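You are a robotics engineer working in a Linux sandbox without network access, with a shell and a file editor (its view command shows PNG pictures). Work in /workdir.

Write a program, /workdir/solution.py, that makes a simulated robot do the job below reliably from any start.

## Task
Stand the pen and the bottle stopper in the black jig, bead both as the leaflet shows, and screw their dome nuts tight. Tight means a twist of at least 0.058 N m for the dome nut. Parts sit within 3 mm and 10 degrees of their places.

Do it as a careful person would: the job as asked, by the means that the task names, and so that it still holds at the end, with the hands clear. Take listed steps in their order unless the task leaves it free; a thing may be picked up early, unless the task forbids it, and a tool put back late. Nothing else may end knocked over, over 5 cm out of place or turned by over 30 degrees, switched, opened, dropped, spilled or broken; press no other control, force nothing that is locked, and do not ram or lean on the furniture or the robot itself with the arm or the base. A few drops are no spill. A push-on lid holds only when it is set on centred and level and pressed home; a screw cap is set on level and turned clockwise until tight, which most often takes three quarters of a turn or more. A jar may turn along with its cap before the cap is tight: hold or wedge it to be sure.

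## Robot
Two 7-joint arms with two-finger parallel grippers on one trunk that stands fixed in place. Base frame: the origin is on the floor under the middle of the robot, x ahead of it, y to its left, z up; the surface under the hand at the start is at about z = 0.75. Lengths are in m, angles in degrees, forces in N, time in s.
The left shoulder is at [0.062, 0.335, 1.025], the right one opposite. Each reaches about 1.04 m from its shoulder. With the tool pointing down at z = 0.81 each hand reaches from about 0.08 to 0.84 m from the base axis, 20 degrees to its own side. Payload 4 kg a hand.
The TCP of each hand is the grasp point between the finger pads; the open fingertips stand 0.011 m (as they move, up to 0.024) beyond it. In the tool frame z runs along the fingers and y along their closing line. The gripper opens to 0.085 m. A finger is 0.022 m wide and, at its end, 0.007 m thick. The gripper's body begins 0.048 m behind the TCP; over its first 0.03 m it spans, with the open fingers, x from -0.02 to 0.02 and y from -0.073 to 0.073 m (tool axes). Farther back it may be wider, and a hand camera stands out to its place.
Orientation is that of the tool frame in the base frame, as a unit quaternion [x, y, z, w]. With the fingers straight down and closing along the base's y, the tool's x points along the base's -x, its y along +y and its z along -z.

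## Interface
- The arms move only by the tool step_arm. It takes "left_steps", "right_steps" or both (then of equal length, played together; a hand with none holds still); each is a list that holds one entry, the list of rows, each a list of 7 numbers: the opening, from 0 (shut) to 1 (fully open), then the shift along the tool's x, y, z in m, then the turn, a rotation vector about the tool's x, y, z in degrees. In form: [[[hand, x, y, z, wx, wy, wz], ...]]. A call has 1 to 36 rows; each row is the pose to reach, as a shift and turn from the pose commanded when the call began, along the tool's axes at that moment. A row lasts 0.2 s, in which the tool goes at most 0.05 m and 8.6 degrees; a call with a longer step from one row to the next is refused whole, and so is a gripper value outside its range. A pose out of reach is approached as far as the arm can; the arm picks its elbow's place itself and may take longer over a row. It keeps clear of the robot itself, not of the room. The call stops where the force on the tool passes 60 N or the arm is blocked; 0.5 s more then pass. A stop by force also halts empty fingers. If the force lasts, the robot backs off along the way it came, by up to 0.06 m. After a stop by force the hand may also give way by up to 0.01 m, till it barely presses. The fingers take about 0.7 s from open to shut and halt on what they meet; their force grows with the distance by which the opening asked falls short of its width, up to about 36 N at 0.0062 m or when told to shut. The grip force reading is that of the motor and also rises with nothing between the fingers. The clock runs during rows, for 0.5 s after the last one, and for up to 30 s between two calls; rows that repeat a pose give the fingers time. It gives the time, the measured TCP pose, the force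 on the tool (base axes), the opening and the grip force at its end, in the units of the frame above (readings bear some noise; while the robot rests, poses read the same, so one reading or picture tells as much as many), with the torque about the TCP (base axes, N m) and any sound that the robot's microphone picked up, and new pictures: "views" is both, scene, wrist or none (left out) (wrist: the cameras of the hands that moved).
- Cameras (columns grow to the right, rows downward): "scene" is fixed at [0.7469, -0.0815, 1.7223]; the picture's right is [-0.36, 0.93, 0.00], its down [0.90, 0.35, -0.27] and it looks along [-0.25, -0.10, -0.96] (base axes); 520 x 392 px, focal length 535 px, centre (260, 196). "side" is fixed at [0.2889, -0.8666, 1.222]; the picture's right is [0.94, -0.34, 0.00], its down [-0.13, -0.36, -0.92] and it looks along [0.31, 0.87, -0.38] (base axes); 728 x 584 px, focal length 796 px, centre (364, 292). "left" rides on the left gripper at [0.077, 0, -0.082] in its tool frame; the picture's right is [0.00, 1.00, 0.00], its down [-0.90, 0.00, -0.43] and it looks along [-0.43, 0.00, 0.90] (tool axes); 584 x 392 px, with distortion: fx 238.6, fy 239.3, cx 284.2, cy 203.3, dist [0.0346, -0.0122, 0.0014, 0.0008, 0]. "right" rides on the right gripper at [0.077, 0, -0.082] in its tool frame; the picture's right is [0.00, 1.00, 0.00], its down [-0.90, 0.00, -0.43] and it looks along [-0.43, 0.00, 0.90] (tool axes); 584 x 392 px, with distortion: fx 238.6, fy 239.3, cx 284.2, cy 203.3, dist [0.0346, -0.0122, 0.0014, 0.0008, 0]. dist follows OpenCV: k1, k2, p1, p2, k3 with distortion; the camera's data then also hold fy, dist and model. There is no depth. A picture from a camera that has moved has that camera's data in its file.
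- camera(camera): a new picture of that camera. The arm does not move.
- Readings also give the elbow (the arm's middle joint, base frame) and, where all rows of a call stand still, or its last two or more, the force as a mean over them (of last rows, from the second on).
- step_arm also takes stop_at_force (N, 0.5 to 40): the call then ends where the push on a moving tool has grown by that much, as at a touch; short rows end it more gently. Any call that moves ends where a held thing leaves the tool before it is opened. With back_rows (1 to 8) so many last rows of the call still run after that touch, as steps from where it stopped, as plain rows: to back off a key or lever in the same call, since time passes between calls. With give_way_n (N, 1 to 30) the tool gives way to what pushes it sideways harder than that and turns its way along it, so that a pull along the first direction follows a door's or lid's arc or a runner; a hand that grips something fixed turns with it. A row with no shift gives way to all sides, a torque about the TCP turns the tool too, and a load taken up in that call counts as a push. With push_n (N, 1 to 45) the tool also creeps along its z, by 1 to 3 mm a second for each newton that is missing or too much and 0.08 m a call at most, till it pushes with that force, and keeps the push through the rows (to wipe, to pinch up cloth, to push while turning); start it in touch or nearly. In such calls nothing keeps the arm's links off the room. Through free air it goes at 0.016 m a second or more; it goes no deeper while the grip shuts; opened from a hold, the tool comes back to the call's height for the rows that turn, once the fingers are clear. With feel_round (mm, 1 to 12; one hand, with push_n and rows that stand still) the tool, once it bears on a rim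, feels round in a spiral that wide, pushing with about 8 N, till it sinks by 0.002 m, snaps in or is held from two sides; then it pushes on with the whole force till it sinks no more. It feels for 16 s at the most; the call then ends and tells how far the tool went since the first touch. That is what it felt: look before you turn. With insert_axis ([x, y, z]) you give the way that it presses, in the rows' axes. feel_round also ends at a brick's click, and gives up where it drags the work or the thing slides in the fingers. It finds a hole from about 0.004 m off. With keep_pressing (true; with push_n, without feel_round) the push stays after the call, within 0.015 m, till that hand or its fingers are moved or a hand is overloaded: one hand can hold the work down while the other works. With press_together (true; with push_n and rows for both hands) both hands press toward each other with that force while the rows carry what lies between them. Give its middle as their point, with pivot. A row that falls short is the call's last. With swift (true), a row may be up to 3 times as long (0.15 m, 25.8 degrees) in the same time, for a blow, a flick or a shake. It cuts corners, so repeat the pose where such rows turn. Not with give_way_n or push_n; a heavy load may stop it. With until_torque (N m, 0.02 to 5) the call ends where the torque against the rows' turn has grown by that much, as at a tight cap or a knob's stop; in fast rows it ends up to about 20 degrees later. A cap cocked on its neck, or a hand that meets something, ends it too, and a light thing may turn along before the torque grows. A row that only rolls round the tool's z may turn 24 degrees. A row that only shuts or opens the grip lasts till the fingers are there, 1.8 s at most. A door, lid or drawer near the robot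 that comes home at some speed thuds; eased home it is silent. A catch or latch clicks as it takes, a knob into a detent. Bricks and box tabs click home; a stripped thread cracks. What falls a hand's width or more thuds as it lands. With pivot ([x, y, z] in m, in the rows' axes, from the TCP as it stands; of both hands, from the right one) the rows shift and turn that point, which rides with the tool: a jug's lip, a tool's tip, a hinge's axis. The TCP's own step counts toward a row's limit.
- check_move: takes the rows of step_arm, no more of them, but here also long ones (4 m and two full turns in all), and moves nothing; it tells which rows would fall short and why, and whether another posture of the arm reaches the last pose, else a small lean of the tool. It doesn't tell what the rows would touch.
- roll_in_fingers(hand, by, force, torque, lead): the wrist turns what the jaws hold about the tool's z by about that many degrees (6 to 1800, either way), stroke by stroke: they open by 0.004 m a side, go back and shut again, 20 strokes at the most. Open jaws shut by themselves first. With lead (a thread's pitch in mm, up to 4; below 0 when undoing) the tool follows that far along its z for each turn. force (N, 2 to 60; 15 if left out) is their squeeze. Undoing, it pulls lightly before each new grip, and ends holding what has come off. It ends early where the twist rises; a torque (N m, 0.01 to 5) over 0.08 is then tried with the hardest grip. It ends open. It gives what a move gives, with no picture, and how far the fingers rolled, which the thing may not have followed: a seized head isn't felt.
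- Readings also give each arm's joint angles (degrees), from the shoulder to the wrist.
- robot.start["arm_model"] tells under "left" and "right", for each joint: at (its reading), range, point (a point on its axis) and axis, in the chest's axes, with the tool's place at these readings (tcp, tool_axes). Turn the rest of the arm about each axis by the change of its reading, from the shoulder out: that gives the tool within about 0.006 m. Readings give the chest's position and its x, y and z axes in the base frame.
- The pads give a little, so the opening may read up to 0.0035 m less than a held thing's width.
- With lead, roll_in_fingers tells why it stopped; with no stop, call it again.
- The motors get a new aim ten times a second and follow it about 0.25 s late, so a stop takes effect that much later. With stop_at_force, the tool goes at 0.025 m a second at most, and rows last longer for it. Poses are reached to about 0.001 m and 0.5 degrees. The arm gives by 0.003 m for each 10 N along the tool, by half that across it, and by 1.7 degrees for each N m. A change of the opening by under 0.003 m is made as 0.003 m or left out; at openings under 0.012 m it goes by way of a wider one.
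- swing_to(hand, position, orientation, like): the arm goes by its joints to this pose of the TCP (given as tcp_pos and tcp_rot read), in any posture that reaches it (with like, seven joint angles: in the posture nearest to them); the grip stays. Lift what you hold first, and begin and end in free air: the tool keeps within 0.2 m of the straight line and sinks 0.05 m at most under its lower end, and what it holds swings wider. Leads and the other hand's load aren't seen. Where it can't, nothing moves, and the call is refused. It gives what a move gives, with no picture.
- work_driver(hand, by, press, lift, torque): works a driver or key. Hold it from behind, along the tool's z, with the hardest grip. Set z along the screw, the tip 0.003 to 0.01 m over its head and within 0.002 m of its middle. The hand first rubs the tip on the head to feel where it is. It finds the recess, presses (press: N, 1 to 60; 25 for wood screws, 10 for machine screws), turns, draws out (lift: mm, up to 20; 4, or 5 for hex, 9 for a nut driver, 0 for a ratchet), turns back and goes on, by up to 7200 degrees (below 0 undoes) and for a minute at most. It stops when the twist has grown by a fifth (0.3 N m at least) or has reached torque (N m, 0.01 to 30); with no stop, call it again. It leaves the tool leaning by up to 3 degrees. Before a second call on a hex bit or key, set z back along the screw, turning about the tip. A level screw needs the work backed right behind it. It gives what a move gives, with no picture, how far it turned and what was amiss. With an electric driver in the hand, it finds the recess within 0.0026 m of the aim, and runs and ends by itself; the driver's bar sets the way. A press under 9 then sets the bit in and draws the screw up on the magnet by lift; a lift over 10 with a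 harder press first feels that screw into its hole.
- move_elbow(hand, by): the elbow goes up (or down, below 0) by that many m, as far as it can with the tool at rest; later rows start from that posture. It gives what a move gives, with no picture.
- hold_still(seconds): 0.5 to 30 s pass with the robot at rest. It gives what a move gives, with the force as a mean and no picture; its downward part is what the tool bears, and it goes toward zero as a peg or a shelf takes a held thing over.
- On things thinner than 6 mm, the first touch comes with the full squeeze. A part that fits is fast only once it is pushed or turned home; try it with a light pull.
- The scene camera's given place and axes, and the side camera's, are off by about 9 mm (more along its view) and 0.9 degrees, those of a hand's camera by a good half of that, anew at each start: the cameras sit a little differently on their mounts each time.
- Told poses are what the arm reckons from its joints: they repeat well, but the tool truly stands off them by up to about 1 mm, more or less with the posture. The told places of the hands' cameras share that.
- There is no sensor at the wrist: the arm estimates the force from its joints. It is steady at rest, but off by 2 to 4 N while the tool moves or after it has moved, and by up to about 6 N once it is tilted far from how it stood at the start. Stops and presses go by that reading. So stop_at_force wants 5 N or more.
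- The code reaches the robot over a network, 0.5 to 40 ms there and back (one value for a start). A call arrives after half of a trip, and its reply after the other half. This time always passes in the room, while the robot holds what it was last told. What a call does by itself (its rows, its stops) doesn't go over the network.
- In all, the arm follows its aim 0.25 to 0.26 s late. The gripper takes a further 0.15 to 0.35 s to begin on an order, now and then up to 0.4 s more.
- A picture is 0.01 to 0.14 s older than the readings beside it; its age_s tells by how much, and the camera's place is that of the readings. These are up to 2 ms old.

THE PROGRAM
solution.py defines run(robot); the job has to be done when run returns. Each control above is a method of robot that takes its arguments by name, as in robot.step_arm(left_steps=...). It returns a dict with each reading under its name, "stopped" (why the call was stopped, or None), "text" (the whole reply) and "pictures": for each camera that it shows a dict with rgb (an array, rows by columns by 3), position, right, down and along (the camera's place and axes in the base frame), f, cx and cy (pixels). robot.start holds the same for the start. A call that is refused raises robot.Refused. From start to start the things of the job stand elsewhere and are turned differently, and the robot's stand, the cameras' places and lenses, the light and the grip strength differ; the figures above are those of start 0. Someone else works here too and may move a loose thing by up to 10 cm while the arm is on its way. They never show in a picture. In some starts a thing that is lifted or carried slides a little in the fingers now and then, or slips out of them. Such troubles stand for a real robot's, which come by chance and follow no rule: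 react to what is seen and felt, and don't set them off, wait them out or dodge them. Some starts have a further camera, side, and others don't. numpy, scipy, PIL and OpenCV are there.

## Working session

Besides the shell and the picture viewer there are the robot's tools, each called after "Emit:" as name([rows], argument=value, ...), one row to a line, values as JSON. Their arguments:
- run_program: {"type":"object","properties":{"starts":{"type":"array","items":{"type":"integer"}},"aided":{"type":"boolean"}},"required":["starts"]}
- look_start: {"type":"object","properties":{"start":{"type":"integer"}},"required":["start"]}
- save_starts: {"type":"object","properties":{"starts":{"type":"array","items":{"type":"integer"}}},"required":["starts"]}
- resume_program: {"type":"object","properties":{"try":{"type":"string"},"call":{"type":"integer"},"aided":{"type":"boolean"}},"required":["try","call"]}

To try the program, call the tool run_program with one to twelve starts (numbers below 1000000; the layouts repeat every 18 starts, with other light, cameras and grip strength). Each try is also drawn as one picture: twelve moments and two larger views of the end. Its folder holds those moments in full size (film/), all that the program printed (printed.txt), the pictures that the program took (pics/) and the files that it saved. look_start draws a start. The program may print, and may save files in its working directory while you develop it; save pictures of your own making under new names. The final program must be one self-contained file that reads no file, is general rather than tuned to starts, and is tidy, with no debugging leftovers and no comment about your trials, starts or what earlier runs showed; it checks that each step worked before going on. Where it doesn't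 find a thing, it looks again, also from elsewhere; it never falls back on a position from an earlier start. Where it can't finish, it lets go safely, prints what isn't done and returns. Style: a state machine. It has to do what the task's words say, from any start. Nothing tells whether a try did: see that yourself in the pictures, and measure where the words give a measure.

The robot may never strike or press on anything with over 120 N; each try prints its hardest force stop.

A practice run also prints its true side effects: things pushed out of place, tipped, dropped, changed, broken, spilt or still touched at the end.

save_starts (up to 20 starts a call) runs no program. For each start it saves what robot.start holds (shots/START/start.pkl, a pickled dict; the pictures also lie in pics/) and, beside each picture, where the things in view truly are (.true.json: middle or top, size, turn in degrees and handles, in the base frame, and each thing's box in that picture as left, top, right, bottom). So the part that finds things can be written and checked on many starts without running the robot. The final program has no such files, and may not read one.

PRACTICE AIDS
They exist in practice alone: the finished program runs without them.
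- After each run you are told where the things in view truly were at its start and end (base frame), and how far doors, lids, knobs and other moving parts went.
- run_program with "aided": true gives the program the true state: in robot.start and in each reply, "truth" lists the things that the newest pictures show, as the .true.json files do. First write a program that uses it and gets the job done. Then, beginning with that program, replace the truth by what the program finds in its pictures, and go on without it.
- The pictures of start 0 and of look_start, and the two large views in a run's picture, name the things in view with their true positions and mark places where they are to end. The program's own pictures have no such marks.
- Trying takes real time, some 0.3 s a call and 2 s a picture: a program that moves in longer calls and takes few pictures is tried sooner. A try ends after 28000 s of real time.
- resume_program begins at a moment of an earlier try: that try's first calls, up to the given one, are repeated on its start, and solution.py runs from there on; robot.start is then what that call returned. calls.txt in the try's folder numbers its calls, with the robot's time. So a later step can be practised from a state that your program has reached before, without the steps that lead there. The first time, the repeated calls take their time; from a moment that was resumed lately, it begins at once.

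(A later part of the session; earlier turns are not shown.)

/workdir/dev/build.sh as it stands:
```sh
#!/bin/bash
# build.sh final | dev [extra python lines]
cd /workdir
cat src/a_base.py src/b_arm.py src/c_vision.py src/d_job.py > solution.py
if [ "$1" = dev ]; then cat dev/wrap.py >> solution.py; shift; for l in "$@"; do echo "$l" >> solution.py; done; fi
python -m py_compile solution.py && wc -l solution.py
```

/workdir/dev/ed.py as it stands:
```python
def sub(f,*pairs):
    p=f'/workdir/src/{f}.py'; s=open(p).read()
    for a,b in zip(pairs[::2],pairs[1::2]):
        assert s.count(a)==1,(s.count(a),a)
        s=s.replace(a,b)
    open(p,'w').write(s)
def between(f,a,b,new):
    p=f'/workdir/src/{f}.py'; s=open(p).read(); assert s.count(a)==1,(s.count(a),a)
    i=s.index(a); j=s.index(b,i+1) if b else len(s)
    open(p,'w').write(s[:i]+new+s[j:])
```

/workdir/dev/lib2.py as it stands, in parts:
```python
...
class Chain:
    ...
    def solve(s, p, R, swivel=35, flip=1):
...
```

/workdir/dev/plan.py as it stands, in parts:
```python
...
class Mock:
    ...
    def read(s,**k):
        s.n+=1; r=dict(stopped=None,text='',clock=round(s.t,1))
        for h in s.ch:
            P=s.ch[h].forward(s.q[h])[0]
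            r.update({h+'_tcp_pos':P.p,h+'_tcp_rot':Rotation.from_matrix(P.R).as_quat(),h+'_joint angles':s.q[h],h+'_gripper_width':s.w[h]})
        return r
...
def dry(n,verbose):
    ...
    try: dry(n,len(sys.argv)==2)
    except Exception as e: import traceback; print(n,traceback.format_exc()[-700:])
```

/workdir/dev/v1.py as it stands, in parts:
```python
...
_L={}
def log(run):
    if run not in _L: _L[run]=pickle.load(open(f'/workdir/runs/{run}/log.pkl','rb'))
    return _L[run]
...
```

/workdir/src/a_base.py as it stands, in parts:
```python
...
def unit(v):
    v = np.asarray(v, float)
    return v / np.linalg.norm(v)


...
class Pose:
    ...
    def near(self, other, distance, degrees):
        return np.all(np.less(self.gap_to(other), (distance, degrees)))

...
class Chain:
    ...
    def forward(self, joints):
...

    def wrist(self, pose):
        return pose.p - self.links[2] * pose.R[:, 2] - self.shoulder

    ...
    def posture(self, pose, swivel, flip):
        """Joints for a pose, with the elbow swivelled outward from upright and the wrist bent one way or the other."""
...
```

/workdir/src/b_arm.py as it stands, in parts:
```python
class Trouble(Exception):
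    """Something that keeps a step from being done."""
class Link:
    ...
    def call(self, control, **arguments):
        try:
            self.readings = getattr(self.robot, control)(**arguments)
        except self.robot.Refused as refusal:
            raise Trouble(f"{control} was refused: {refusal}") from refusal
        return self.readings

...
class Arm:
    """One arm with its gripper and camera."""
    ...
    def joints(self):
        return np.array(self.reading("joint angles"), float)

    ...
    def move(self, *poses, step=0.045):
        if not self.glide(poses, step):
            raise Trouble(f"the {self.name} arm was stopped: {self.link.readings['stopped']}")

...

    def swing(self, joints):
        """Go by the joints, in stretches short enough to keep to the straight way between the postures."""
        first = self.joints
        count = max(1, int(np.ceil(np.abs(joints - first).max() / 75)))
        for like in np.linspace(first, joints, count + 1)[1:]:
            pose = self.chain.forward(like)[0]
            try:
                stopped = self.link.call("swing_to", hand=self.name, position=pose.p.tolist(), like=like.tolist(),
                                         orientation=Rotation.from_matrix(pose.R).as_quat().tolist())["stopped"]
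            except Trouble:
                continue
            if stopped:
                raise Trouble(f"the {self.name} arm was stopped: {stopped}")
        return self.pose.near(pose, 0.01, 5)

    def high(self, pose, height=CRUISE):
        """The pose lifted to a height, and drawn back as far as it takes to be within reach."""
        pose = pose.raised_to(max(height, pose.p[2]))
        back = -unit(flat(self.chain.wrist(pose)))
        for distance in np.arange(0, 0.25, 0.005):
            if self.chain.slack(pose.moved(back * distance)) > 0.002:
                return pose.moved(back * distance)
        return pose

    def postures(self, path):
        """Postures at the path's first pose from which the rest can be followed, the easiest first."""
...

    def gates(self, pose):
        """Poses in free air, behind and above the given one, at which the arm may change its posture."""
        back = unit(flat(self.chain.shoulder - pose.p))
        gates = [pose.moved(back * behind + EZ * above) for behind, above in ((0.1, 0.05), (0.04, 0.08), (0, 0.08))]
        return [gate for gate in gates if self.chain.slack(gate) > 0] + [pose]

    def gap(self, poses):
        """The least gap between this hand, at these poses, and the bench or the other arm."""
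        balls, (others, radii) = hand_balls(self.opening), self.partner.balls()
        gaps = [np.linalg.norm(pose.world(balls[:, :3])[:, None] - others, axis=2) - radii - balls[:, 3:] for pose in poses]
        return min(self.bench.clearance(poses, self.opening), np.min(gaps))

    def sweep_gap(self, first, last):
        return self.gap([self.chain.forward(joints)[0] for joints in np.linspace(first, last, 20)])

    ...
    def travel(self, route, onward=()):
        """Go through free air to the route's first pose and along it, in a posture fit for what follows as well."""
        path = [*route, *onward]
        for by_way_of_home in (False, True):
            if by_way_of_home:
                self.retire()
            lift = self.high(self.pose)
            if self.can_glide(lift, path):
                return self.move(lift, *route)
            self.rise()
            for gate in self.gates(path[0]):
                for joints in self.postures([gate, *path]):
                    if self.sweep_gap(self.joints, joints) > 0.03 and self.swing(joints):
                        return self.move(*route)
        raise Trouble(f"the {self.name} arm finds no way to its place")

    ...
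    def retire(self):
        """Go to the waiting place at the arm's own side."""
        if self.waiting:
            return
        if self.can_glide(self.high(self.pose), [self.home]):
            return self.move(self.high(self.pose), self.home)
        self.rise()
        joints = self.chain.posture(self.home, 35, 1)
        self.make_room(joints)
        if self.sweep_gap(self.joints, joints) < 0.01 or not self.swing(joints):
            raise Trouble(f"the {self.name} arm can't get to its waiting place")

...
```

```bash
cd /workdir; sed -i 's/format_exc()\[-700:\]/format_exc()[-1100:]/' dev/plan.py; python dev/plan.py 12 | tail -32; cat > /tmp/d.py <<'E'
exec(open('/workdir/dev/plan.py').read().split("if __name__")[0])
T=Arm.travel
def tr(s,route,onward=()):
    try: return T(s,route,onward)
    except Trouble:
        path=[*route,*onward]; print(s.name,s.joints.round(),[mm_(p.p) for p in path])
        for g in s.gates(path[0]): print(mm_(g.p),[(q.round().tolist(),round(s.sweep_gap(s.joints,q),3)) for q in s.postures([g,*path])])
        raise
mm_=lambda v:(v*1000).round().tolist()
Arm.travel=tr
dry(12,False)
E
python /tmp/d.py 2>&1 | head
```

```text
pen right 0.008 16 129
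12 Traceback (most recent call last):
  File "/workdir/dev/plan.py", line 63, in <module>
    try: dry(n,len(sys.argv)==2)
         ~~~^^^^^^^^^^^^^^^^^^^^
  File "/workdir/dev/plan.py", line 52, in dry
    a.travel(g.path[:2],g.path[2:]+g.onward); a.move(*g.path[2:-1]); b.loose.remove(th)
    ~~~~~~~~^^^^^^^^^^^^^^^^^^^^^^^^^^^^^^^^
  File "<string>", line 180, in travel
Trouble: the left arm finds no way to its place

left [ -98.   24. -107.  113.   30.   57.  -19.] [[483.0, 47.0, 998.0], [483.0, 47.0, 878.0], [533.0, 47.0, 878.0], [508.0, 67.0, 830.0], [508.0, 67.0, 808.0], [508.0, 67.0, 830.0], [508.0, 67.0, 998.0], [581.0, 43.0, 1028.0], [581.0, 43.0, 925.0], [581.0, 43.0, 860.0], [535.0, 59.0, 895.0]]
[401.0, 103.0, 1048.0] []
[450.0, 69.0, 1078.0] []
[483.0, 47.0, 1078.0] []
[483.0, 47.0, 998.0] [([32.0, 50.0, -45.0, 64.0, -123.0, -109.0, 14.0], np.float64(-0.044))]
Traceback (most recent call last):
  File "/tmp/d.py", line 11, in <module>
    dry(12,False)
    ~~~^^^^^^^^^^
  File "<string>", line 52, in dry
```

```bash
cd /workdir; cat > /tmp/e.py <<'E'
exec(open('/workdir/dev/ed.py').read())
sub('a_base','''    def wrist(self, pose):''','''    def drawn_in(self, joints, distance):
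        """The joints with the wrist, bent as before, so much farther back and up."""
        for _ in range(4):
            _, points, axes = self.forward(joints)
            J = np.cross(axes[:4], points[5] - points[:4]).T
            way = unit([-np.clip(10 * (points[5, 0] - 0.3), 0, 1.5), 0, 1]) * distance / 4
            joints = joints + np.r_[np.degrees(J.T @ np.linalg.solve(J @ J.T + 1e-3 * np.eye(3), way)), 0, 0, 0]
        return np.clip(joints, self.limits[:, 0] + 3, self.limits[:, 1] - 3)

    def wrist(self, pose):''')
between('b_arm','    def swing(self','    def high(','''    def swing(self, last):
        """Change to these joints, drawn in as far as it takes to keep the hand clear; False if there is no such way."""
        first = self.joints
        for out, back in sorted(product((0, 0.08, 0.16, 0.24), repeat=2), key=sum):
            a, b = self.chain.drawn_in(first, out), self.chain.drawn_in(last, back)
            if self.sweep_gap(a, b) > 0.04 and min(self.sweep_gap(first, a), self.sweep_gap(b, last)) > 0.01:
                stretches = np.linspace(a, b, 1 + int(np.ceil(np.abs(b - a).max() / 75)))
                for joints in [*stretches, last]:
                    self.swing_straight(joints)
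                return np.abs(self.joints - last).max() < 30 and self.pose.near(self.chain.forward(last)[0], 0.01, 5)
        return False

    def swing_straight(self, joints):
        if np.abs(joints - self.joints).max() < 4:
            return
        pose, stopped = self.chain.forward(joints)[0], None
        with suppress(Trouble):
            stopped = self.link.call("swing_to", hand=self.name, position=pose.p.tolist(), like=joints.tolist(),
                                     orientation=Rotation.from_matrix(pose.R).as_quat().tolist())["stopped"]
        if stopped:
            raise Trouble(f"the {self.name} arm was stopped: {stopped}")

''')
between('b_arm','    def gates(','    def gap(','')
between('b_arm','''            for gate in self.gates''','''        raise Trouble(f"the {self.name} arm finds no''','''            if any(self.swing(joints) for joints in self.postures(path)):
                return self.move(*route)
''')
between('b_arm','''        joints = self.chain.posture(self.home, 35, 1)''','''

# ----''','''        if not any(self.swing(self.chain.posture(self.home, swivel, 1)) for swivel in (35, 50, 20)):
            raise Trouble(f"the {self.name} arm can't get to its waiting place")
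''')
sub('b_arm','np.abs(self.joints - last).max() < 30 and self.pose.near(self.chain.forward(last)[0], 0.01, 5)','self.pose.near(self.chain.forward(last)[0], 0.04, 10)')
E
python /tmp/e.py; (python dev/plan.py 0 1 3 4 5 | grep -v "^  " &  python dev/plan.py 6 8 9 12 17 | grep -v "^  "; wait)
```

```text
6 t 393 swings 13 29 margin 10 gap 0.03 19s
8 t 399 swings 13 31 margin 15 gap 0.03 18s
9 t 394 swings 13 29 margin 8 gap 0.015 19s
12 Traceback (most recent call last):
Trouble: the left arm finds no way to its place

17 t 388 swings 13 29 margin 13 gap 0.013 18s
0 t 389 swings 13 27 margin 8 gap 0.015 20s
1 t 394 swings 13 29 margin 14 gap 0.016 19s
3 t 387 swings 11 27 margin 16 gap 0.015 18s
4 t 376 swings 11 24 margin 18 gap 0.015 18s
5 t 383 swings 13 24 margin 14 gap 0.015 18s
```

```bash
cd /workdir; cat > /tmp/d.py <<'E'
exec(open('/workdir/dev/plan.py').read().split("if __name__")[0])
T=Arm.travel
def tr(s,route,onward=()):
    try: return T(s,route,onward)
    except Trouble:
        path=[*route,*onward]; print(s.name,s.joints.round(),s.partner.pose.p)
        for q in s.postures(path):
            for o,k in ((0,0),(0,.16),(.16,.16),(.24,.24),(0,.24)):
                a,b=s.chain.drawn_in(s.joints,o),s.chain.drawn_in(q,k)
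                print(o,k,b.round(),round(s.sweep_gap(a,b),3),round(s.sweep_gap(b,q),3),[mm_(s.chain.forward(x)[0].p) for x in np.linspace(a,b,5)])
        raise
mm_=lambda v:(v*1000).round().astype(int).tolist()
Arm.travel=tr
dry(12,False)
E
python /tmp/d.py 2>&1 | head -7
```

```text
left [ -98.   24. -107.  113.   30.   57.  -19.] [ 0.42001017 -0.40044547  1.04800086]
0 0 [  32.   50.  -45.   64. -123. -109.   14.] -0.044 0.104 [[420, 400, 1048], [616, 165, 1244], [771, 147, 1317], [758, 116, 1124], [483, 47, 998]]
0 0.16 [  37.   38.  -50.   62. -123. -109.   14.] 0.008 0.104 [[420, 400, 1048], [605, 137, 1258], [728, 90, 1386], [713, 54, 1245], [442, -8, 1108]]
0.16 0.16 [  37.   38.  -50.   62. -123. -109.   14.] 0.002 0.104 [[529, 374, 1295], [615, 155, 1495], [725, 132, 1534], [724, 56, 1295], [442, -8, 1108]]
0.24 0.24 [  39.   35.  -52.   52. -123. -109.   14.] 0.017 0.104 [[556, 384, 1432], [601, 181, 1637], [695, 174, 1666], [720, 60, 1404], [434, -50, 1170]]
0 0.24 [  39.   35.  -52.   52. -123. -109.   14.] 0.015 0.104 [[420, 400, 1048], [611, 131, 1283], [723, 86, 1445], [711, 41, 1321], [434, -50, 1170]]
Traceback (most recent call last):
```

```bash
cd /workdir; cat > /tmp/e.py <<'E'
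exec(open('/workdir/dev/ed.py').read())
between('b_arm','    def swing(self','    def swing_straight','''    def swing_ways(self, last):
        """Ways by the joints to a posture: drawn in more and more, with the wrist turned on the way, first or last."""
        first = self.joints
        for out, back in sorted(product((0, 0.08, 0.16), repeat=2), key=sum):
            a, b = self.chain.drawn_in(first, out), self.chain.drawn_in(last, back)
            if min(self.sweep_gap(first, a), self.sweep_gap(b, last)) > 0.01:
                for middle in ((a + b) / 2, np.r_[a[:4], b[4:]], np.r_[b[:4], a[4:]]):
                    if min(self.sweep_gap(a, middle), self.sweep_gap(middle, b)) > 0.04:
                        yield a, middle, b, last

    def swing(self, last):
        """Change to a posture with the hand kept clear; False if that can't be done."""
        for joints in next(self.swing_ways(last), ()):
            if np.abs(joints - self.joints).max() > 4:
                for like in np.linspace(self.joints, joints, 2 + int(np.abs(joints - self.joints).max() / 75))[1:]:
                    self.swing_straight(like)
        return np.abs(last - self.joints).max() < 25 and self.pose.near(self.chain.forward(last)[0], 0.04, 10)

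''')
sub('b_arm','''        if np.abs(joints - self.joints).max() < 4:
            return
''','','np.linspace(first, last, 20)','np.linspace(first, last, 14)')
E
python /tmp/e.py; (python dev/plan.py 0 1 3 4 5 | grep -v "^  " &  python dev/plan.py 6 8 9 12 17 | grep -v "^  "; wait); cat > dev/t27.py <<'E'
exec(open('/workdir/dev/v1.py').read())
for run in ('020_start2','020_start8','020_start12','020_start13','020_start11'):
    D=[]
    for n,st,c,ar,r in log(run)['calls']:
        if c=='swing_to': D.append(int(np.abs(np.array(r[ar['hand']+'_joint angles'])-ar['like']).max()))
    print(run,D); _L.clear()
E
python dev/t27.py
```

```text
0 t 402 swings 16 28 margin 8 gap 0.015 21s
1 t 414 swings 16 32 margin 14 gap 0.016 20s
3 t 404 swings 14 29 margin 16 gap 0.015 18s
4 t 393 swings 14 26 margin 18 gap 0.015 18s
5 t 400 swings 16 26 margin 14 gap 0.015 18s
6 t 414 swings 16 32 margin 10 gap 0.03 19s
8 t 420 swings 16 34 margin 15 gap 0.03 19s
9 t 411 swings 16 31 margin 8 gap 0.015 19s
12 t 424 swings 16 36 margin 8 gap 0.014 20s
17 t 409 swings 16 32 margin 13 gap 0.013 19s
020_start2 [1, 1, 0, 0, 3, 0, 0, 3, 0, 4, 0, 0, 3, 2, 0, 2, 2, 2, 0, 3, 0, 3, 5, 0, 0, 3, 0, 2, 3, 2, 2, 0, 0, 0]
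020_start8 [1, 1, 0, 0, 1, 0, 0, 1, 3, 1, 1, 0, 2, 0, 1, 2, 1, 0, 2, 0, 1, 0, 2, 2, 0, 2, 0, 0, 2, 2, 0, 9, 3, 3, 0, 3, 0]
020_start12 [1, 1, 0, 1, 1, 1, 2, 0, 4, 2, 4, 2, 0, 1, 1, 4, 0, 5, 0, 3, 0, 2, 0, 1, 1, 1, 2, 2, 1, 2, 0, 4, 0]
020_start13 [1, 1, 0, 2, 1, 0, 0, 3, 2, 0, 3, 2, 0, 1, 0, 0, 0, 2, 0, 1, 3, 3, 0, 8, 1, 2, 0, 7, 0, 3, 47, 3, 0, 3, 0]
020_start11 [1, 1, 0, 0, 0, 0, 0, 1, 1, 0, 1, 0, 0, 0, 0, 0, 2, 3, 3, 0, 4, 3, 2, 0, 5, 4, 1, 4, 0]
```

```bash
cd /workdir; sed -i 's/if np.abs(joints - self.joints).max() > 4:/if np.abs(joints - self.joints).max() > 7:/' src/b_arm.py; dev/build.sh dev "STOP = lambda job, state: sum(job.troubles.values()) > 3" "QUIET = 5000"
```

```text
1827 solution.py
```

Emit:
run_program(starts=[0,1,3,6,7,9,10,14,15,16], aided=true)

```text
start 0: the program ran to its end; ended at 744 s after 409 calls; force stops 0; side effects: none; picture: runs/021_start0/film.png
truly, at the start (base frame, m): pen blank middle [0.676, -0.065, 0.794], turned 0.0 degrees; round pink bead middle [0.57, -0.205, 0.783], turned -90.0 degrees; gold spacer middle [0.666, 0.065, 0.78], turned -90.0 degrees; faceted white bead middle [0.595, 0.12, 0.783], turned -90.0 degrees; gold spacer middle [0.547, -0.26, 0.78], turned -90.0 degrees; round purple bead middle [0.643, 0.12, 0.783], turned -90.0 degrees; silver spacer middle [0.522, -0.205, 0.78], turned -90.0 degrees; bottle stopper middle [0.512, -0.078, 0.794], turned -177.0 degrees; silver spacer middle [0.57, 0.065, 0.78], turned -90.0 degrees; round teal bead middle [0.522, 0.065, 0.783], turned -90.0 degrees; gold spacer middle [0.595, -0.26, 0.78], turned -90.0 degrees; faceted blue bead middle [0.618, 0.065, 0.783], turned -90.0 degrees; gold spacer middle [0.643, -0.26, 0.78],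 turned -90.0 degrees; round yellow bead middle [0.618, -0.205, 0.783], turned -90.0 degrees; dome nut middle [0.547, 0.12, 0.784], turned -90.0 degrees; dome nut middle [0.666, -0.205, 0.784], turned -90.0 degrees
truly, at the end (base frame, m): pen blank middle [0.594, -0.028, 0.866], turned 31.0 degrees; round pink bead middle [0.594, -0.029, 0.878], turned -90.0 degrees; gold spacer middle [0.598, -0.113, 0.897], turned -106.0 degrees; faceted white bead middle [0.593, -0.028, 0.901], turned -104.0 degrees; gold spacer middle [0.593, -0.029, 0.89], turned -68.0 degrees; round purple bead middle [0.593, -0.029, 0.923], turned -106.0 degrees; silver spacer middle [0.597, -0.112, 0.852], turned -92.0 degrees; bottle stopper middle [0.596, -0.112, 0.857], turned -23.0 degrees; silver spacer middle [0.592, -0.028, 0.935], turned -56.0 degrees; round teal bead middle [0.597, -0.112, 0.864], turned -114.0 degrees; gold spacer middle [0.597, -0.113, 0.875], turned -76.0 degrees; faceted blue bead middle [0.598, -0.113, 0.886], turned -106.0 degrees; gold spacer middle [0.593, -0.029, 0.912], turned -84.0 degrees; round yellow bead middle [0.599, -0.113, 0.909], turned -90.0 degrees; dome nut middle [0.651, -0.061, 0.783], turned -39.0 degrees; dome nut middle [0.636, 0.011, 0.783], turned 18.0 degrees

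start 1: the program ran to its end; ended at 1132 s after 407 calls; force stops 0; side effects: none; picture: runs/021_start1/film.png
truly, at the start (base frame, m): pen blank middle [0.676, 0.035, 0.794], turned 0.0 degrees; round pink bead middle [0.57, -0.105, 0.783], turned -90.0 degrees; gold spacer middle [0.666, 0.165, 0.78], turned -90.0 degrees; faceted white bead middle [0.595, 0.22, 0.783], turned -90.0 degrees; gold spacer middle [0.547, -0.16, 0.78], turned -90.0 degrees; round purple bead middle [0.643, 0.22, 0.783], turned -90.0 degrees; silver spacer middle [0.522, -0.105, 0.78], turned -90.0 degrees; bottle stopper middle [0.512, 0.022, 0.794], turned -177.0 degrees; silver spacer middle [0.57, 0.165, 0.78], turned -90.0 degrees; round teal bead middle [0.522, 0.165, 0.783], turned -90.0 degrees; gold spacer middle [0.595, -0.16, 0.78], turned -90.0 degrees; faceted blue bead middle [0.618, 0.165, 0.783], turned -90.0 degrees; gold spacer middle [0.643, -0.16, 0.78], turned -90.0 degrees; round yellow bead middle [0.618, -0.105, 0.783], turned -90.0 degrees; dome nut middle [0.547, 0.22, 0.784], turned -90.0 degrees; dome nut middle [0.666, -0.105, 0.784], turned -90.0 degrees
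truly, at the end (base frame, m): pen blank middle [0.596, 0.072, 0.866], turned 44.0 degrees; round pink bead middle [0.596, 0.072, 0.878], turned -73.0 degrees; gold spacer middle [0.595, -0.013, 0.897], turned -125.0 degrees; faceted white bead middle [0.597, 0.072, 0.901], turned -102.0 degrees; gold spacer middle [0.596, 0.072, 0.89], turned -70.0 degrees; round purple bead middle [0.597, 0.072, 0.923], turned -103.0 degrees; silver spacer middle [0.595, -0.012, 0.852], turned -82.0 degrees; bottle stopper middle [0.594, -0.012, 0.856], turned 9.0 degrees; silver spacer middle [0.597, 0.073, 0.935], turned -93.0 degrees; round teal bead middle [0.594, -0.012, 0.863], turned -127.0 degrees; gold spacer middle [0.594, -0.012, 0.875], turned -89.0 degrees; faceted blue bead middle [0.595, -0.013, 0.886], turned -117.0 degrees; gold spacer middle [0.597, 0.072, 0.912], turned -71.0 degrees; round yellow bead middle [0.595, -0.013, 0.908], turned -96.0 degrees; dome nut middle [0.598, 0.072, 0.947], turned -116.0 degrees; dome nut middle [0.594, -0.012, 0.924], turned -98.0 degrees

start 3: the program ran to its end; ended at 1138 s after 414 calls; force stops 0; side effects: none; picture: runs/021_start3/film.png
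truly, at the start (base frame, m): pen blank middle [0.776, -0.065, 0.794], turned 0.0 degrees; round pink bead middle [0.67, -0.205, 0.783], turned -90.0 degrees; gold spacer middle [0.766, 0.065, 0.78], turned -90.0 degrees; faceted white bead middle [0.695, 0.12, 0.783], turned -90.0 degrees; gold spacer middle [0.647, -0.26, 0.78], turned -90.0 degrees; round purple bead middle [0.743, 0.12, 0.783], turned -90.0 degrees; silver spacer middle [0.622, -0.205, 0.78], turned -90.0 degrees; bottle stopper middle [0.612, -0.078, 0.794], turned -177.0 degrees; silver spacer middle [0.67, 0.065, 0.78], turned -90.0 degrees; round teal bead middle [0.622, 0.065, 0.783], turned -90.0 degrees; gold spacer middle [0.695, -0.26, 0.78], turned -90.0 degrees; faceted blue bead middle [0.718, 0.065, 0.783], turned -90.0 degrees; gold spacer middle [0.743, -0.26, 0.78], turned -90.0 degrees; round yellow bead middle [0.718, -0.205, 0.783], turned -90.0 degrees; dome nut middle [0.647, 0.12, 0.784], turned -90.0 degrees; dome nut middle [0.766, -0.205, 0.784], turned -90.0 degrees
truly, at the end (base frame, m): pen blank middle [0.693, -0.032, 0.866], turned 19.0 degrees; round pink bead middle [0.693, -0.031, 0.878], turned -114.0 degrees; gold spacer middle [0.694, -0.116, 0.897], turned -111.0 degrees; faceted white bead middle [0.693, -0.031, 0.901], turned -130.0 degrees; gold spacer middle [0.693, -0.031, 0.89], turned -97.0 degrees; round purple bead middle [0.693, -0.031, 0.923], turned -120.0 degrees; silver spacer middle [0.694, -0.116, 0.852], turned -82.0 degrees; bottle stopper middle [0.694, -0.116, 0.856], turned 15.0 degrees; silver spacer middle [0.692, -0.031, 0.935], turned -119.0 degrees; round teal bead middle [0.694, -0.116, 0.863], turned -119.0 degrees; gold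 spacer middle [0.694, -0.116, 0.875], turned -76.0 degrees; faceted blue bead middle [0.694, -0.116, 0.886], turned -110.0 degrees; gold spacer middle [0.693, -0.031, 0.912], turned -102.0 degrees; round yellow bead middle [0.694, -0.116, 0.908], turned -82.0 degrees; dome nut middle [0.694, -0.116, 0.924], turned -149.0 degrees; dome nut middle [0.692, -0.032, 0.947], turned -93.0 degrees

start 6: the program ran to its end; ended at 1158 s after 420 calls; force stops 0; side effects: none; picture: runs/021_start6/film.png
truly, at the start (base frame, m): pen blank middle [0.726, -0.015, 0.794], turned 0.0 degrees; round pink bead middle [0.62, -0.155, 0.783], turned -90.0 degrees; gold spacer middle [0.716, 0.115, 0.78], turned -90.0 degrees; faceted white bead middle [0.645, 0.17, 0.783], turned -90.0 degrees; gold spacer middle [0.597, -0.21, 0.78], turned -90.0 degrees; round purple bead middle [0.693, 0.17, 0.783], turned -90.0 degrees; silver spacer middle [0.572, -0.155, 0.78], turned -90.0 degrees; bottle stopper middle [0.562, -0.028, 0.794], turned -177.0 degrees; silver spacer middle [0.62, 0.115, 0.78], turned -90.0 degrees; round teal bead middle [0.572, 0.115, 0.783], turned -90.0 degrees; gold spacer middle [0.645, -0.21, 0.78], turned -90.0 degrees; faceted blue bead middle [0.668, 0.115, 0.783], turned -90.0 degrees; gold spacer middle [0.693, -0.21, 0.78], turned -90.0 degrees; round yellow bead middle [0.668, -0.155, 0.783], turned -90.0 degrees; dome nut middle [0.597, 0.17, 0.784], turned -90.0 degrees; dome nut middle [0.716, -0.155, 0.784], turned -90.0 degrees
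truly, at the end (base frame, m): pen blank middle [0.645, 0.02, 0.866], turned 38.0 degrees; round pink bead middle [0.645, 0.02, 0.878], turned -80.0 degrees; gold spacer middle [0.646, -0.064, 0.897], turned -111.0 degrees; faceted white bead middle [0.645, 0.021, 0.901], turned -110.0 degrees; gold spacer middle [0.645, 0.021, 0.89], turned -82.0 degrees; round purple bead middle [0.645, 0.021, 0.923], turned -105.0 degrees; silver spacer middle [0.645, -0.064, 0.852], turned -85.0 degrees; bottle stopper middle [0.645, -0.064, 0.856], turned 23.0 degrees; silver spacer middle [0.645, 0.021, 0.935], turned -72.0 degrees; round teal bead middle [0.645, -0.064, 0.863], turned -121.0 degrees; gold spacer middle [0.646, -0.063, 0.875], turned -76.0 degrees; faceted blue bead middle [0.646, -0.063, 0.886], turned -112.0 degrees; gold spacer middle [0.645, 0.021, 0.912], turned -79.0 degrees; round yellow bead middle [0.645, -0.064, 0.908], turned -83.0 degrees; dome nut middle [0.645, 0.02, 0.947], turned -117.0 degrees; dome nut middle [0.645, -0.064, 0.924], turned -96.0 degrees

start 7: the program ran to its end; ended at 1133 s after 395 calls; force stops 0; side effects: none; picture: runs/021_start7/film.png
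truly, at the start (base frame, m): pen blank middle [0.676, -0.065, 0.794], turned 0.0 degrees; round pink bead middle [0.57, -0.205, 0.783], turned -90.0 degrees; gold spacer middle [0.666, 0.065, 0.78], turned -90.0 degrees; faceted white bead middle [0.595, 0.12, 0.783], turned -90.0 degrees; gold spacer middle [0.547, -0.26, 0.78], turned -90.0 degrees; round purple bead middle [0.643, 0.12, 0.783], turned -90.0 degrees; silver spacer middle [0.522, -0.205, 0.78], turned -90.0 degrees; bottle stopper middle [0.512, -0.078, 0.794], turned -177.0 degrees; silver spacer middle [0.57, 0.065, 0.78], turned -90.0 degrees; round teal bead middle [0.522, 0.065, 0.783], turned -90.0 degrees; gold spacer middle [0.595, -0.26, 0.78], turned -90.0 degrees; faceted blue bead middle [0.618, 0.065, 0.783], turned -90.0 degrees; gold spacer middle [0.643, -0.26, 0.78], turned -90.0 degrees; round yellow bead middle [0.618, -0.205, 0.783], turned -90.0 degrees; dome nut middle [0.547, 0.12, 0.784], turned -90.0 degrees; dome nut middle [0.666, -0.205, 0.784], turned -90.0 degrees
truly, at the end (base frame, m): pen blank middle [0.595, -0.029, 0.866], turned 14.0 degrees; round pink bead middle [0.596, -0.029, 0.878], turned -48.0 degrees; gold spacer middle [0.595, -0.113, 0.897], turned -109.0 degrees; faceted white bead middle [0.595, -0.029, 0.901], turned -80.0 degrees; gold spacer middle [0.595, -0.029, 0.89], turned -50.0 degrees; round purple bead middle [0.595, -0.029, 0.923], turned -88.0 degrees; silver spacer middle [0.595, -0.113, 0.852], turned -91.0 degrees; bottle stopper middle [0.595, -0.113, 0.856], turned 17.0 degrees; silver spacer middle [0.595, -0.029, 0.935], turned -102.0 degrees; round teal bead middle [0.595, -0.113, 0.863], turned -111.0 degrees; gold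 spacer middle [0.595, -0.113, 0.875], turned -77.0 degrees; faceted blue bead middle [0.595, -0.113, 0.886], turned -109.0 degrees; gold spacer middle [0.595, -0.029, 0.912], turned -48.0 degrees; round yellow bead middle [0.595, -0.113, 0.908], turned -84.0 degrees; dome nut middle [0.595, -0.029, 0.947], turned -117.0 degrees; dome nut middle [0.595, -0.113, 0.924], turned -101.0 degrees

start 9: the program ran to its end; ended at 1121 s after 406 calls; force stops 0; side effects: none; picture: runs/021_start9/film.png
truly, at the start (base frame, m): pen blank middle [0.676, -0.115, 0.794], turned 0.0 degrees; round pink bead middle [0.57, -0.255, 0.783], turned -90.0 degrees; gold spacer middle [0.666, 0.015, 0.78], turned -90.0 degrees; faceted white bead middle [0.595, 0.07, 0.783], turned -90.0 degrees; gold spacer middle [0.547, -0.31, 0.78], turned -90.0 degrees; round purple bead middle [0.643, 0.07, 0.783], turned -90.0 degrees; silver spacer middle [0.522, -0.255, 0.78], turned -90.0 degrees; bottle stopper middle [0.512, -0.128, 0.794], turned -177.0 degrees; silver spacer middle [0.57, 0.015, 0.78], turned -90.0 degrees; round teal bead middle [0.522, 0.015, 0.783], turned -90.0 degrees; gold spacer middle [0.595, -0.31, 0.78], turned -90.0 degrees; faceted blue bead middle [0.618, 0.015, 0.783], turned -90.0 degrees; gold spacer middle [0.643, -0.31, 0.78], turned -90.0 degrees; round yellow bead middle [0.618, -0.255, 0.783], turned -90.0 degrees; dome nut middle [0.547, 0.07, 0.784], turned -90.0 degrees; dome nut middle [0.666, -0.255, 0.784], turned -90.0 degrees
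truly, at the end (base frame, m): pen blank middle [0.595, -0.078, 0.866], turned 40.0 degrees; round pink bead middle [0.595, -0.078, 0.878], turned -68.0 degrees; gold spacer middle [0.595, -0.162, 0.897], turned -114.0 degrees; faceted white bead middle [0.595, -0.078, 0.901], turned -91.0 degrees; gold spacer middle [0.595, -0.078, 0.89], turned -57.0 degrees; round purple bead middle [0.595, -0.078, 0.923], turned -97.0 degrees; silver spacer middle [0.595, -0.163, 0.852], turned -83.0 degrees; bottle stopper middle [0.594, -0.163, 0.856], turned 13.0 degrees; silver spacer middle [0.595, -0.078, 0.935], turned -102.0 degrees; round teal bead middle [0.595, -0.163, 0.863], turned -110.0 degrees; gold spacer middle [0.595, -0.162, 0.875], turned -76.0 degrees; faceted blue bead middle [0.595, -0.162, 0.886], turned -105.0 degrees; gold spacer middle [0.595, -0.078, 0.912], turned -57.0 degrees; round yellow bead middle [0.595, -0.162, 0.908], turned -82.0 degrees; dome nut middle [0.595, -0.078, 0.947], turned -117.0 degrees; dome nut middle [0.594, -0.163, 0.924], turned -96.0 degrees

start 10: the program ran to its end; ended at 1114 s after 398 calls; force stops 0; side effects: none; picture: runs/021_start10/film.png
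truly, at the start (base frame, m): pen blank middle [0.676, 0.035, 0.794], turned 0.0 degrees; round pink bead middle [0.57, -0.105, 0.783], turned -90.0 degrees; gold spacer middle [0.666, 0.165, 0.78], turned -90.0 degrees; faceted white bead middle [0.595, 0.22, 0.783], turned -90.0 degrees; gold spacer middle [0.547, -0.16, 0.78], turned -90.0 degrees; round purple bead middle [0.643, 0.22, 0.783], turned -90.0 degrees; silver spacer middle [0.522, -0.105, 0.78], turned -90.0 degrees; bottle stopper middle [0.512, 0.022, 0.794], turned -177.0 degrees; silver spacer middle [0.57, 0.165, 0.78], turned -90.0 degrees; round teal bead middle [0.522, 0.165, 0.783], turned -90.0 degrees; gold spacer middle [0.595, -0.16, 0.78], turned -90.0 degrees; faceted blue bead middle [0.618, 0.165, 0.783], turned -90.0 degrees; gold spacer middle [0.643, -0.16, 0.78], turned -90.0 degrees; round yellow bead middle [0.618, -0.105, 0.783], turned -90.0 degrees; dome nut middle [0.547, 0.22, 0.784], turned -90.0 degrees; dome nut middle [0.666, -0.105, 0.784], turned -90.0 degrees
truly, at the end (base frame, m): pen blank middle [0.595, 0.071, 0.866], turned 43.0 degrees; round pink bead middle [0.595, 0.072, 0.878], turned -73.0 degrees; gold spacer middle [0.595, -0.013, 0.897], turned -111.0 degrees; faceted white bead middle [0.595, 0.072, 0.901], turned -98.0 degrees; gold spacer middle [0.595, 0.072, 0.89], turned -74.0 degrees; round purple bead middle [0.596, 0.072, 0.923], turned -99.0 degrees; silver spacer middle [0.595, -0.014, 0.852], turned -82.0 degrees; bottle stopper middle [0.595, -0.013, 0.856], turned 6.0 degrees; silver spacer middle [0.596, 0.072, 0.935], turned -85.0 degrees; round teal bead middle [0.595, -0.014, 0.863], turned -123.0 degrees; gold spacer middle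 [0.595, -0.014, 0.875], turned -83.0 degrees; faceted blue bead middle [0.595, -0.013, 0.886], turned -113.0 degrees; gold spacer middle [0.596, 0.072, 0.912], turned -75.0 degrees; round yellow bead middle [0.595, -0.013, 0.908], turned -83.0 degrees; dome nut middle [0.595, 0.071, 0.947], turned -118.0 degrees; dome nut middle [0.595, -0.013, 0.924], turned -96.0 degrees

start 14: the program ran to its end; ended at 1212 s after 434 calls; force stops 0; side effects: none; picture: runs/021_start14/film.png
truly, at the start (base frame, m): pen blank middle [0.676, -0.115, 0.794], turned 0.0 degrees; round pink bead middle [0.57, -0.255, 0.783], turned -90.0 degrees; gold spacer middle [0.666, 0.015, 0.78], turned -90.0 degrees; faceted white bead middle [0.595, 0.07, 0.783], turned -90.0 degrees; gold spacer middle [0.547, -0.31, 0.78], turned -90.0 degrees; round purple bead middle [0.643, 0.07, 0.783], turned -90.0 degrees; silver spacer middle [0.522, -0.255, 0.78], turned -90.0 degrees; bottle stopper middle [0.512, -0.128, 0.794], turned -177.0 degrees; silver spacer middle [0.57, 0.015, 0.78], turned -90.0 degrees; round teal bead middle [0.522, 0.015, 0.783], turned -90.0 degrees; gold spacer middle [0.595, -0.31, 0.78], turned -90.0 degrees; faceted blue bead middle [0.618, 0.015, 0.783], turned -90.0 degrees; gold spacer middle [0.643, -0.31, 0.78], turned -90.0 degrees; round yellow bead middle [0.618, -0.255, 0.783], turned -90.0 degrees; dome nut middle [0.547, 0.07, 0.784], turned -90.0 degrees; dome nut middle [0.666, -0.255, 0.784], turned -90.0 degrees
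truly, at the end (base frame, m): pen blank middle [0.594, -0.078, 0.866], turned 15.0 degrees; round pink bead middle [0.594, -0.078, 0.878], turned -70.0 degrees; gold spacer middle [0.594, -0.162, 0.897], turned -114.0 degrees; faceted white bead middle [0.594, -0.078, 0.901], turned -106.0 degrees; gold spacer middle [0.594, -0.078, 0.89], turned -70.0 degrees; round purple bead middle [0.594, -0.078, 0.923], turned -115.0 degrees; silver spacer middle [0.595, -0.163, 0.852], turned -84.0 degrees; bottle stopper middle [0.594, -0.162, 0.856], turned 5.0 degrees; silver spacer middle [0.594, -0.078, 0.935], turned -93.0 degrees; round teal bead middle [0.595, -0.162, 0.863], turned -111.0 degrees; gold spacer middle [0.595, -0.162, 0.875], turned -77.0 degrees; faceted blue bead middle [0.595, -0.162, 0.886], turned -106.0 degrees; gold spacer middle [0.594, -0.078, 0.912], turned -72.0 degrees; round yellow bead middle [0.594, -0.162, 0.908], turned -83.0 degrees; dome nut middle [0.594, -0.078, 0.947], turned -128.0 degrees; dome nut middle [0.594, -0.162, 0.924], turned -103.0 degrees

start 15: the program ran to its end; ended at 1138 s after 403 calls; force stops 0; side effects: none; picture: runs/021_start15/film.png
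truly, at the start (base frame, m): pen blank middle [0.776, -0.065, 0.794], turned 0.0 degrees; round pink bead middle [0.67, -0.205, 0.783], turned -90.0 degrees; gold spacer middle [0.766, 0.065, 0.78], turned -90.0 degrees; faceted white bead middle [0.695, 0.12, 0.783], turned -90.0 degrees; gold spacer middle [0.647, -0.26, 0.78], turned -90.0 degrees; round purple bead middle [0.743, 0.12, 0.783], turned -90.0 degrees; silver spacer middle [0.622, -0.205, 0.78], turned -90.0 degrees; bottle stopper middle [0.612, -0.078, 0.794], turned -177.0 degrees; silver spacer middle [0.67, 0.065, 0.78], turned -90.0 degrees; round teal bead middle [0.622, 0.065, 0.783], turned -90.0 degrees; gold spacer middle [0.695, -0.26, 0.78], turned -90.0 degrees; faceted blue bead middle [0.718, 0.065, 0.783], turned -90.0 degrees; gold spacer middle [0.743, -0.26, 0.78], turned -90.0 degrees; round yellow bead middle [0.718, -0.205, 0.783], turned -90.0 degrees; dome nut middle [0.647, 0.12, 0.784], turned -90.0 degrees; dome nut middle [0.766, -0.205, 0.784], turned -90.0 degrees
truly, at the end (base frame, m): pen blank middle [0.694, -0.029, 0.866], turned 30.0 degrees; round pink bead middle [0.694, -0.029, 0.878], turned -75.0 degrees; gold spacer middle [0.695, -0.114, 0.897], turned -115.0 degrees; faceted white bead middle [0.694, -0.029, 0.901], turned -101.0 degrees; gold spacer middle [0.694, -0.029, 0.89], turned -75.0 degrees; round purple bead middle [0.693, -0.029, 0.923], turned -104.0 degrees; silver spacer middle [0.696, -0.113, 0.852], turned -95.0 degrees; bottle stopper middle [0.695, -0.113, 0.856], turned 14.0 degrees; silver spacer middle [0.693, -0.029, 0.935], turned -112.0 degrees; round teal bead middle [0.695, -0.114, 0.863], turned -124.0 degrees; gold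 spacer middle [0.695, -0.114, 0.875], turned -81.0 degrees; faceted blue bead middle [0.695, -0.114, 0.886], turned -116.0 degrees; gold spacer middle [0.693, -0.029, 0.912], turned -88.0 degrees; round yellow bead middle [0.695, -0.114, 0.908], turned -86.0 degrees; dome nut middle [0.693, -0.029, 0.947], turned -115.0 degrees; dome nut middle [0.695, -0.113, 0.924], turned -102.0 degrees

start 16: the program ran to its end; ended at 1095 s after 393 calls; force stops 0; side effects: none; picture: runs/021_start16/film.png
truly, at the start (base frame, m): pen blank middle [0.676, -0.065, 0.794], turned 0.0 degrees; round pink bead middle [0.57, -0.205, 0.783], turned -90.0 degrees; gold spacer middle [0.666, 0.065, 0.78], turned -90.0 degrees; faceted white bead middle [0.595, 0.12, 0.783], turned -90.0 degrees; gold spacer middle [0.547, -0.26, 0.78], turned -90.0 degrees; round purple bead middle [0.643, 0.12, 0.783], turned -90.0 degrees; silver spacer middle [0.522, -0.205, 0.78], turned -90.0 degrees; bottle stopper middle [0.512, -0.078, 0.794], turned -177.0 degrees; silver spacer middle [0.57, 0.065, 0.78], turned -90.0 degrees; round teal bead middle [0.522, 0.065, 0.783], turned -90.0 degrees; gold spacer middle [0.595, -0.26, 0.78], turned -90.0 degrees; faceted blue bead middle [0.618, 0.065, 0.783], turned -90.0 degrees; gold spacer middle [0.643, -0.26, 0.78], turned -90.0 degrees; round yellow bead middle [0.618, -0.205, 0.783], turned -90.0 degrees; dome nut middle [0.547, 0.12, 0.784], turned -90.0 degrees; dome nut middle [0.666, -0.205, 0.784], turned -90.0 degrees
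truly, at the end (base frame, m): pen blank middle [0.595, -0.032, 0.866], turned 31.0 degrees; round pink bead middle [0.595, -0.032, 0.878], turned -78.0 degrees; gold spacer middle [0.595, -0.115, 0.897], turned -109.0 degrees; faceted white bead middle [0.594, -0.032, 0.901], turned -114.0 degrees; gold spacer middle [0.595, -0.033, 0.89], turned -81.0 degrees; round purple bead middle [0.594, -0.033, 0.923], turned -112.0 degrees; silver spacer middle [0.595, -0.116, 0.852], turned -91.0 degrees; bottle stopper middle [0.595, -0.116, 0.856], turned 15.0 degrees; silver spacer middle [0.594, -0.033, 0.935], turned -112.0 degrees; round teal bead middle [0.595, -0.116, 0.863], turned -109.0 degrees; gold spacer middle [0.595, -0.115, 0.875], turned -79.0 degrees; faceted blue bead middle [0.595, -0.115, 0.886], turned -107.0 degrees; gold spacer middle [0.594, -0.033, 0.912], turned -78.0 degrees; round yellow bead middle [0.595, -0.115, 0.908], turned -85.0 degrees; dome nut middle [0.595, -0.116, 0.924], turned -146.0 degrees; dome nut middle [0.594, -0.033, 0.947], turned -91.0 degrees
```

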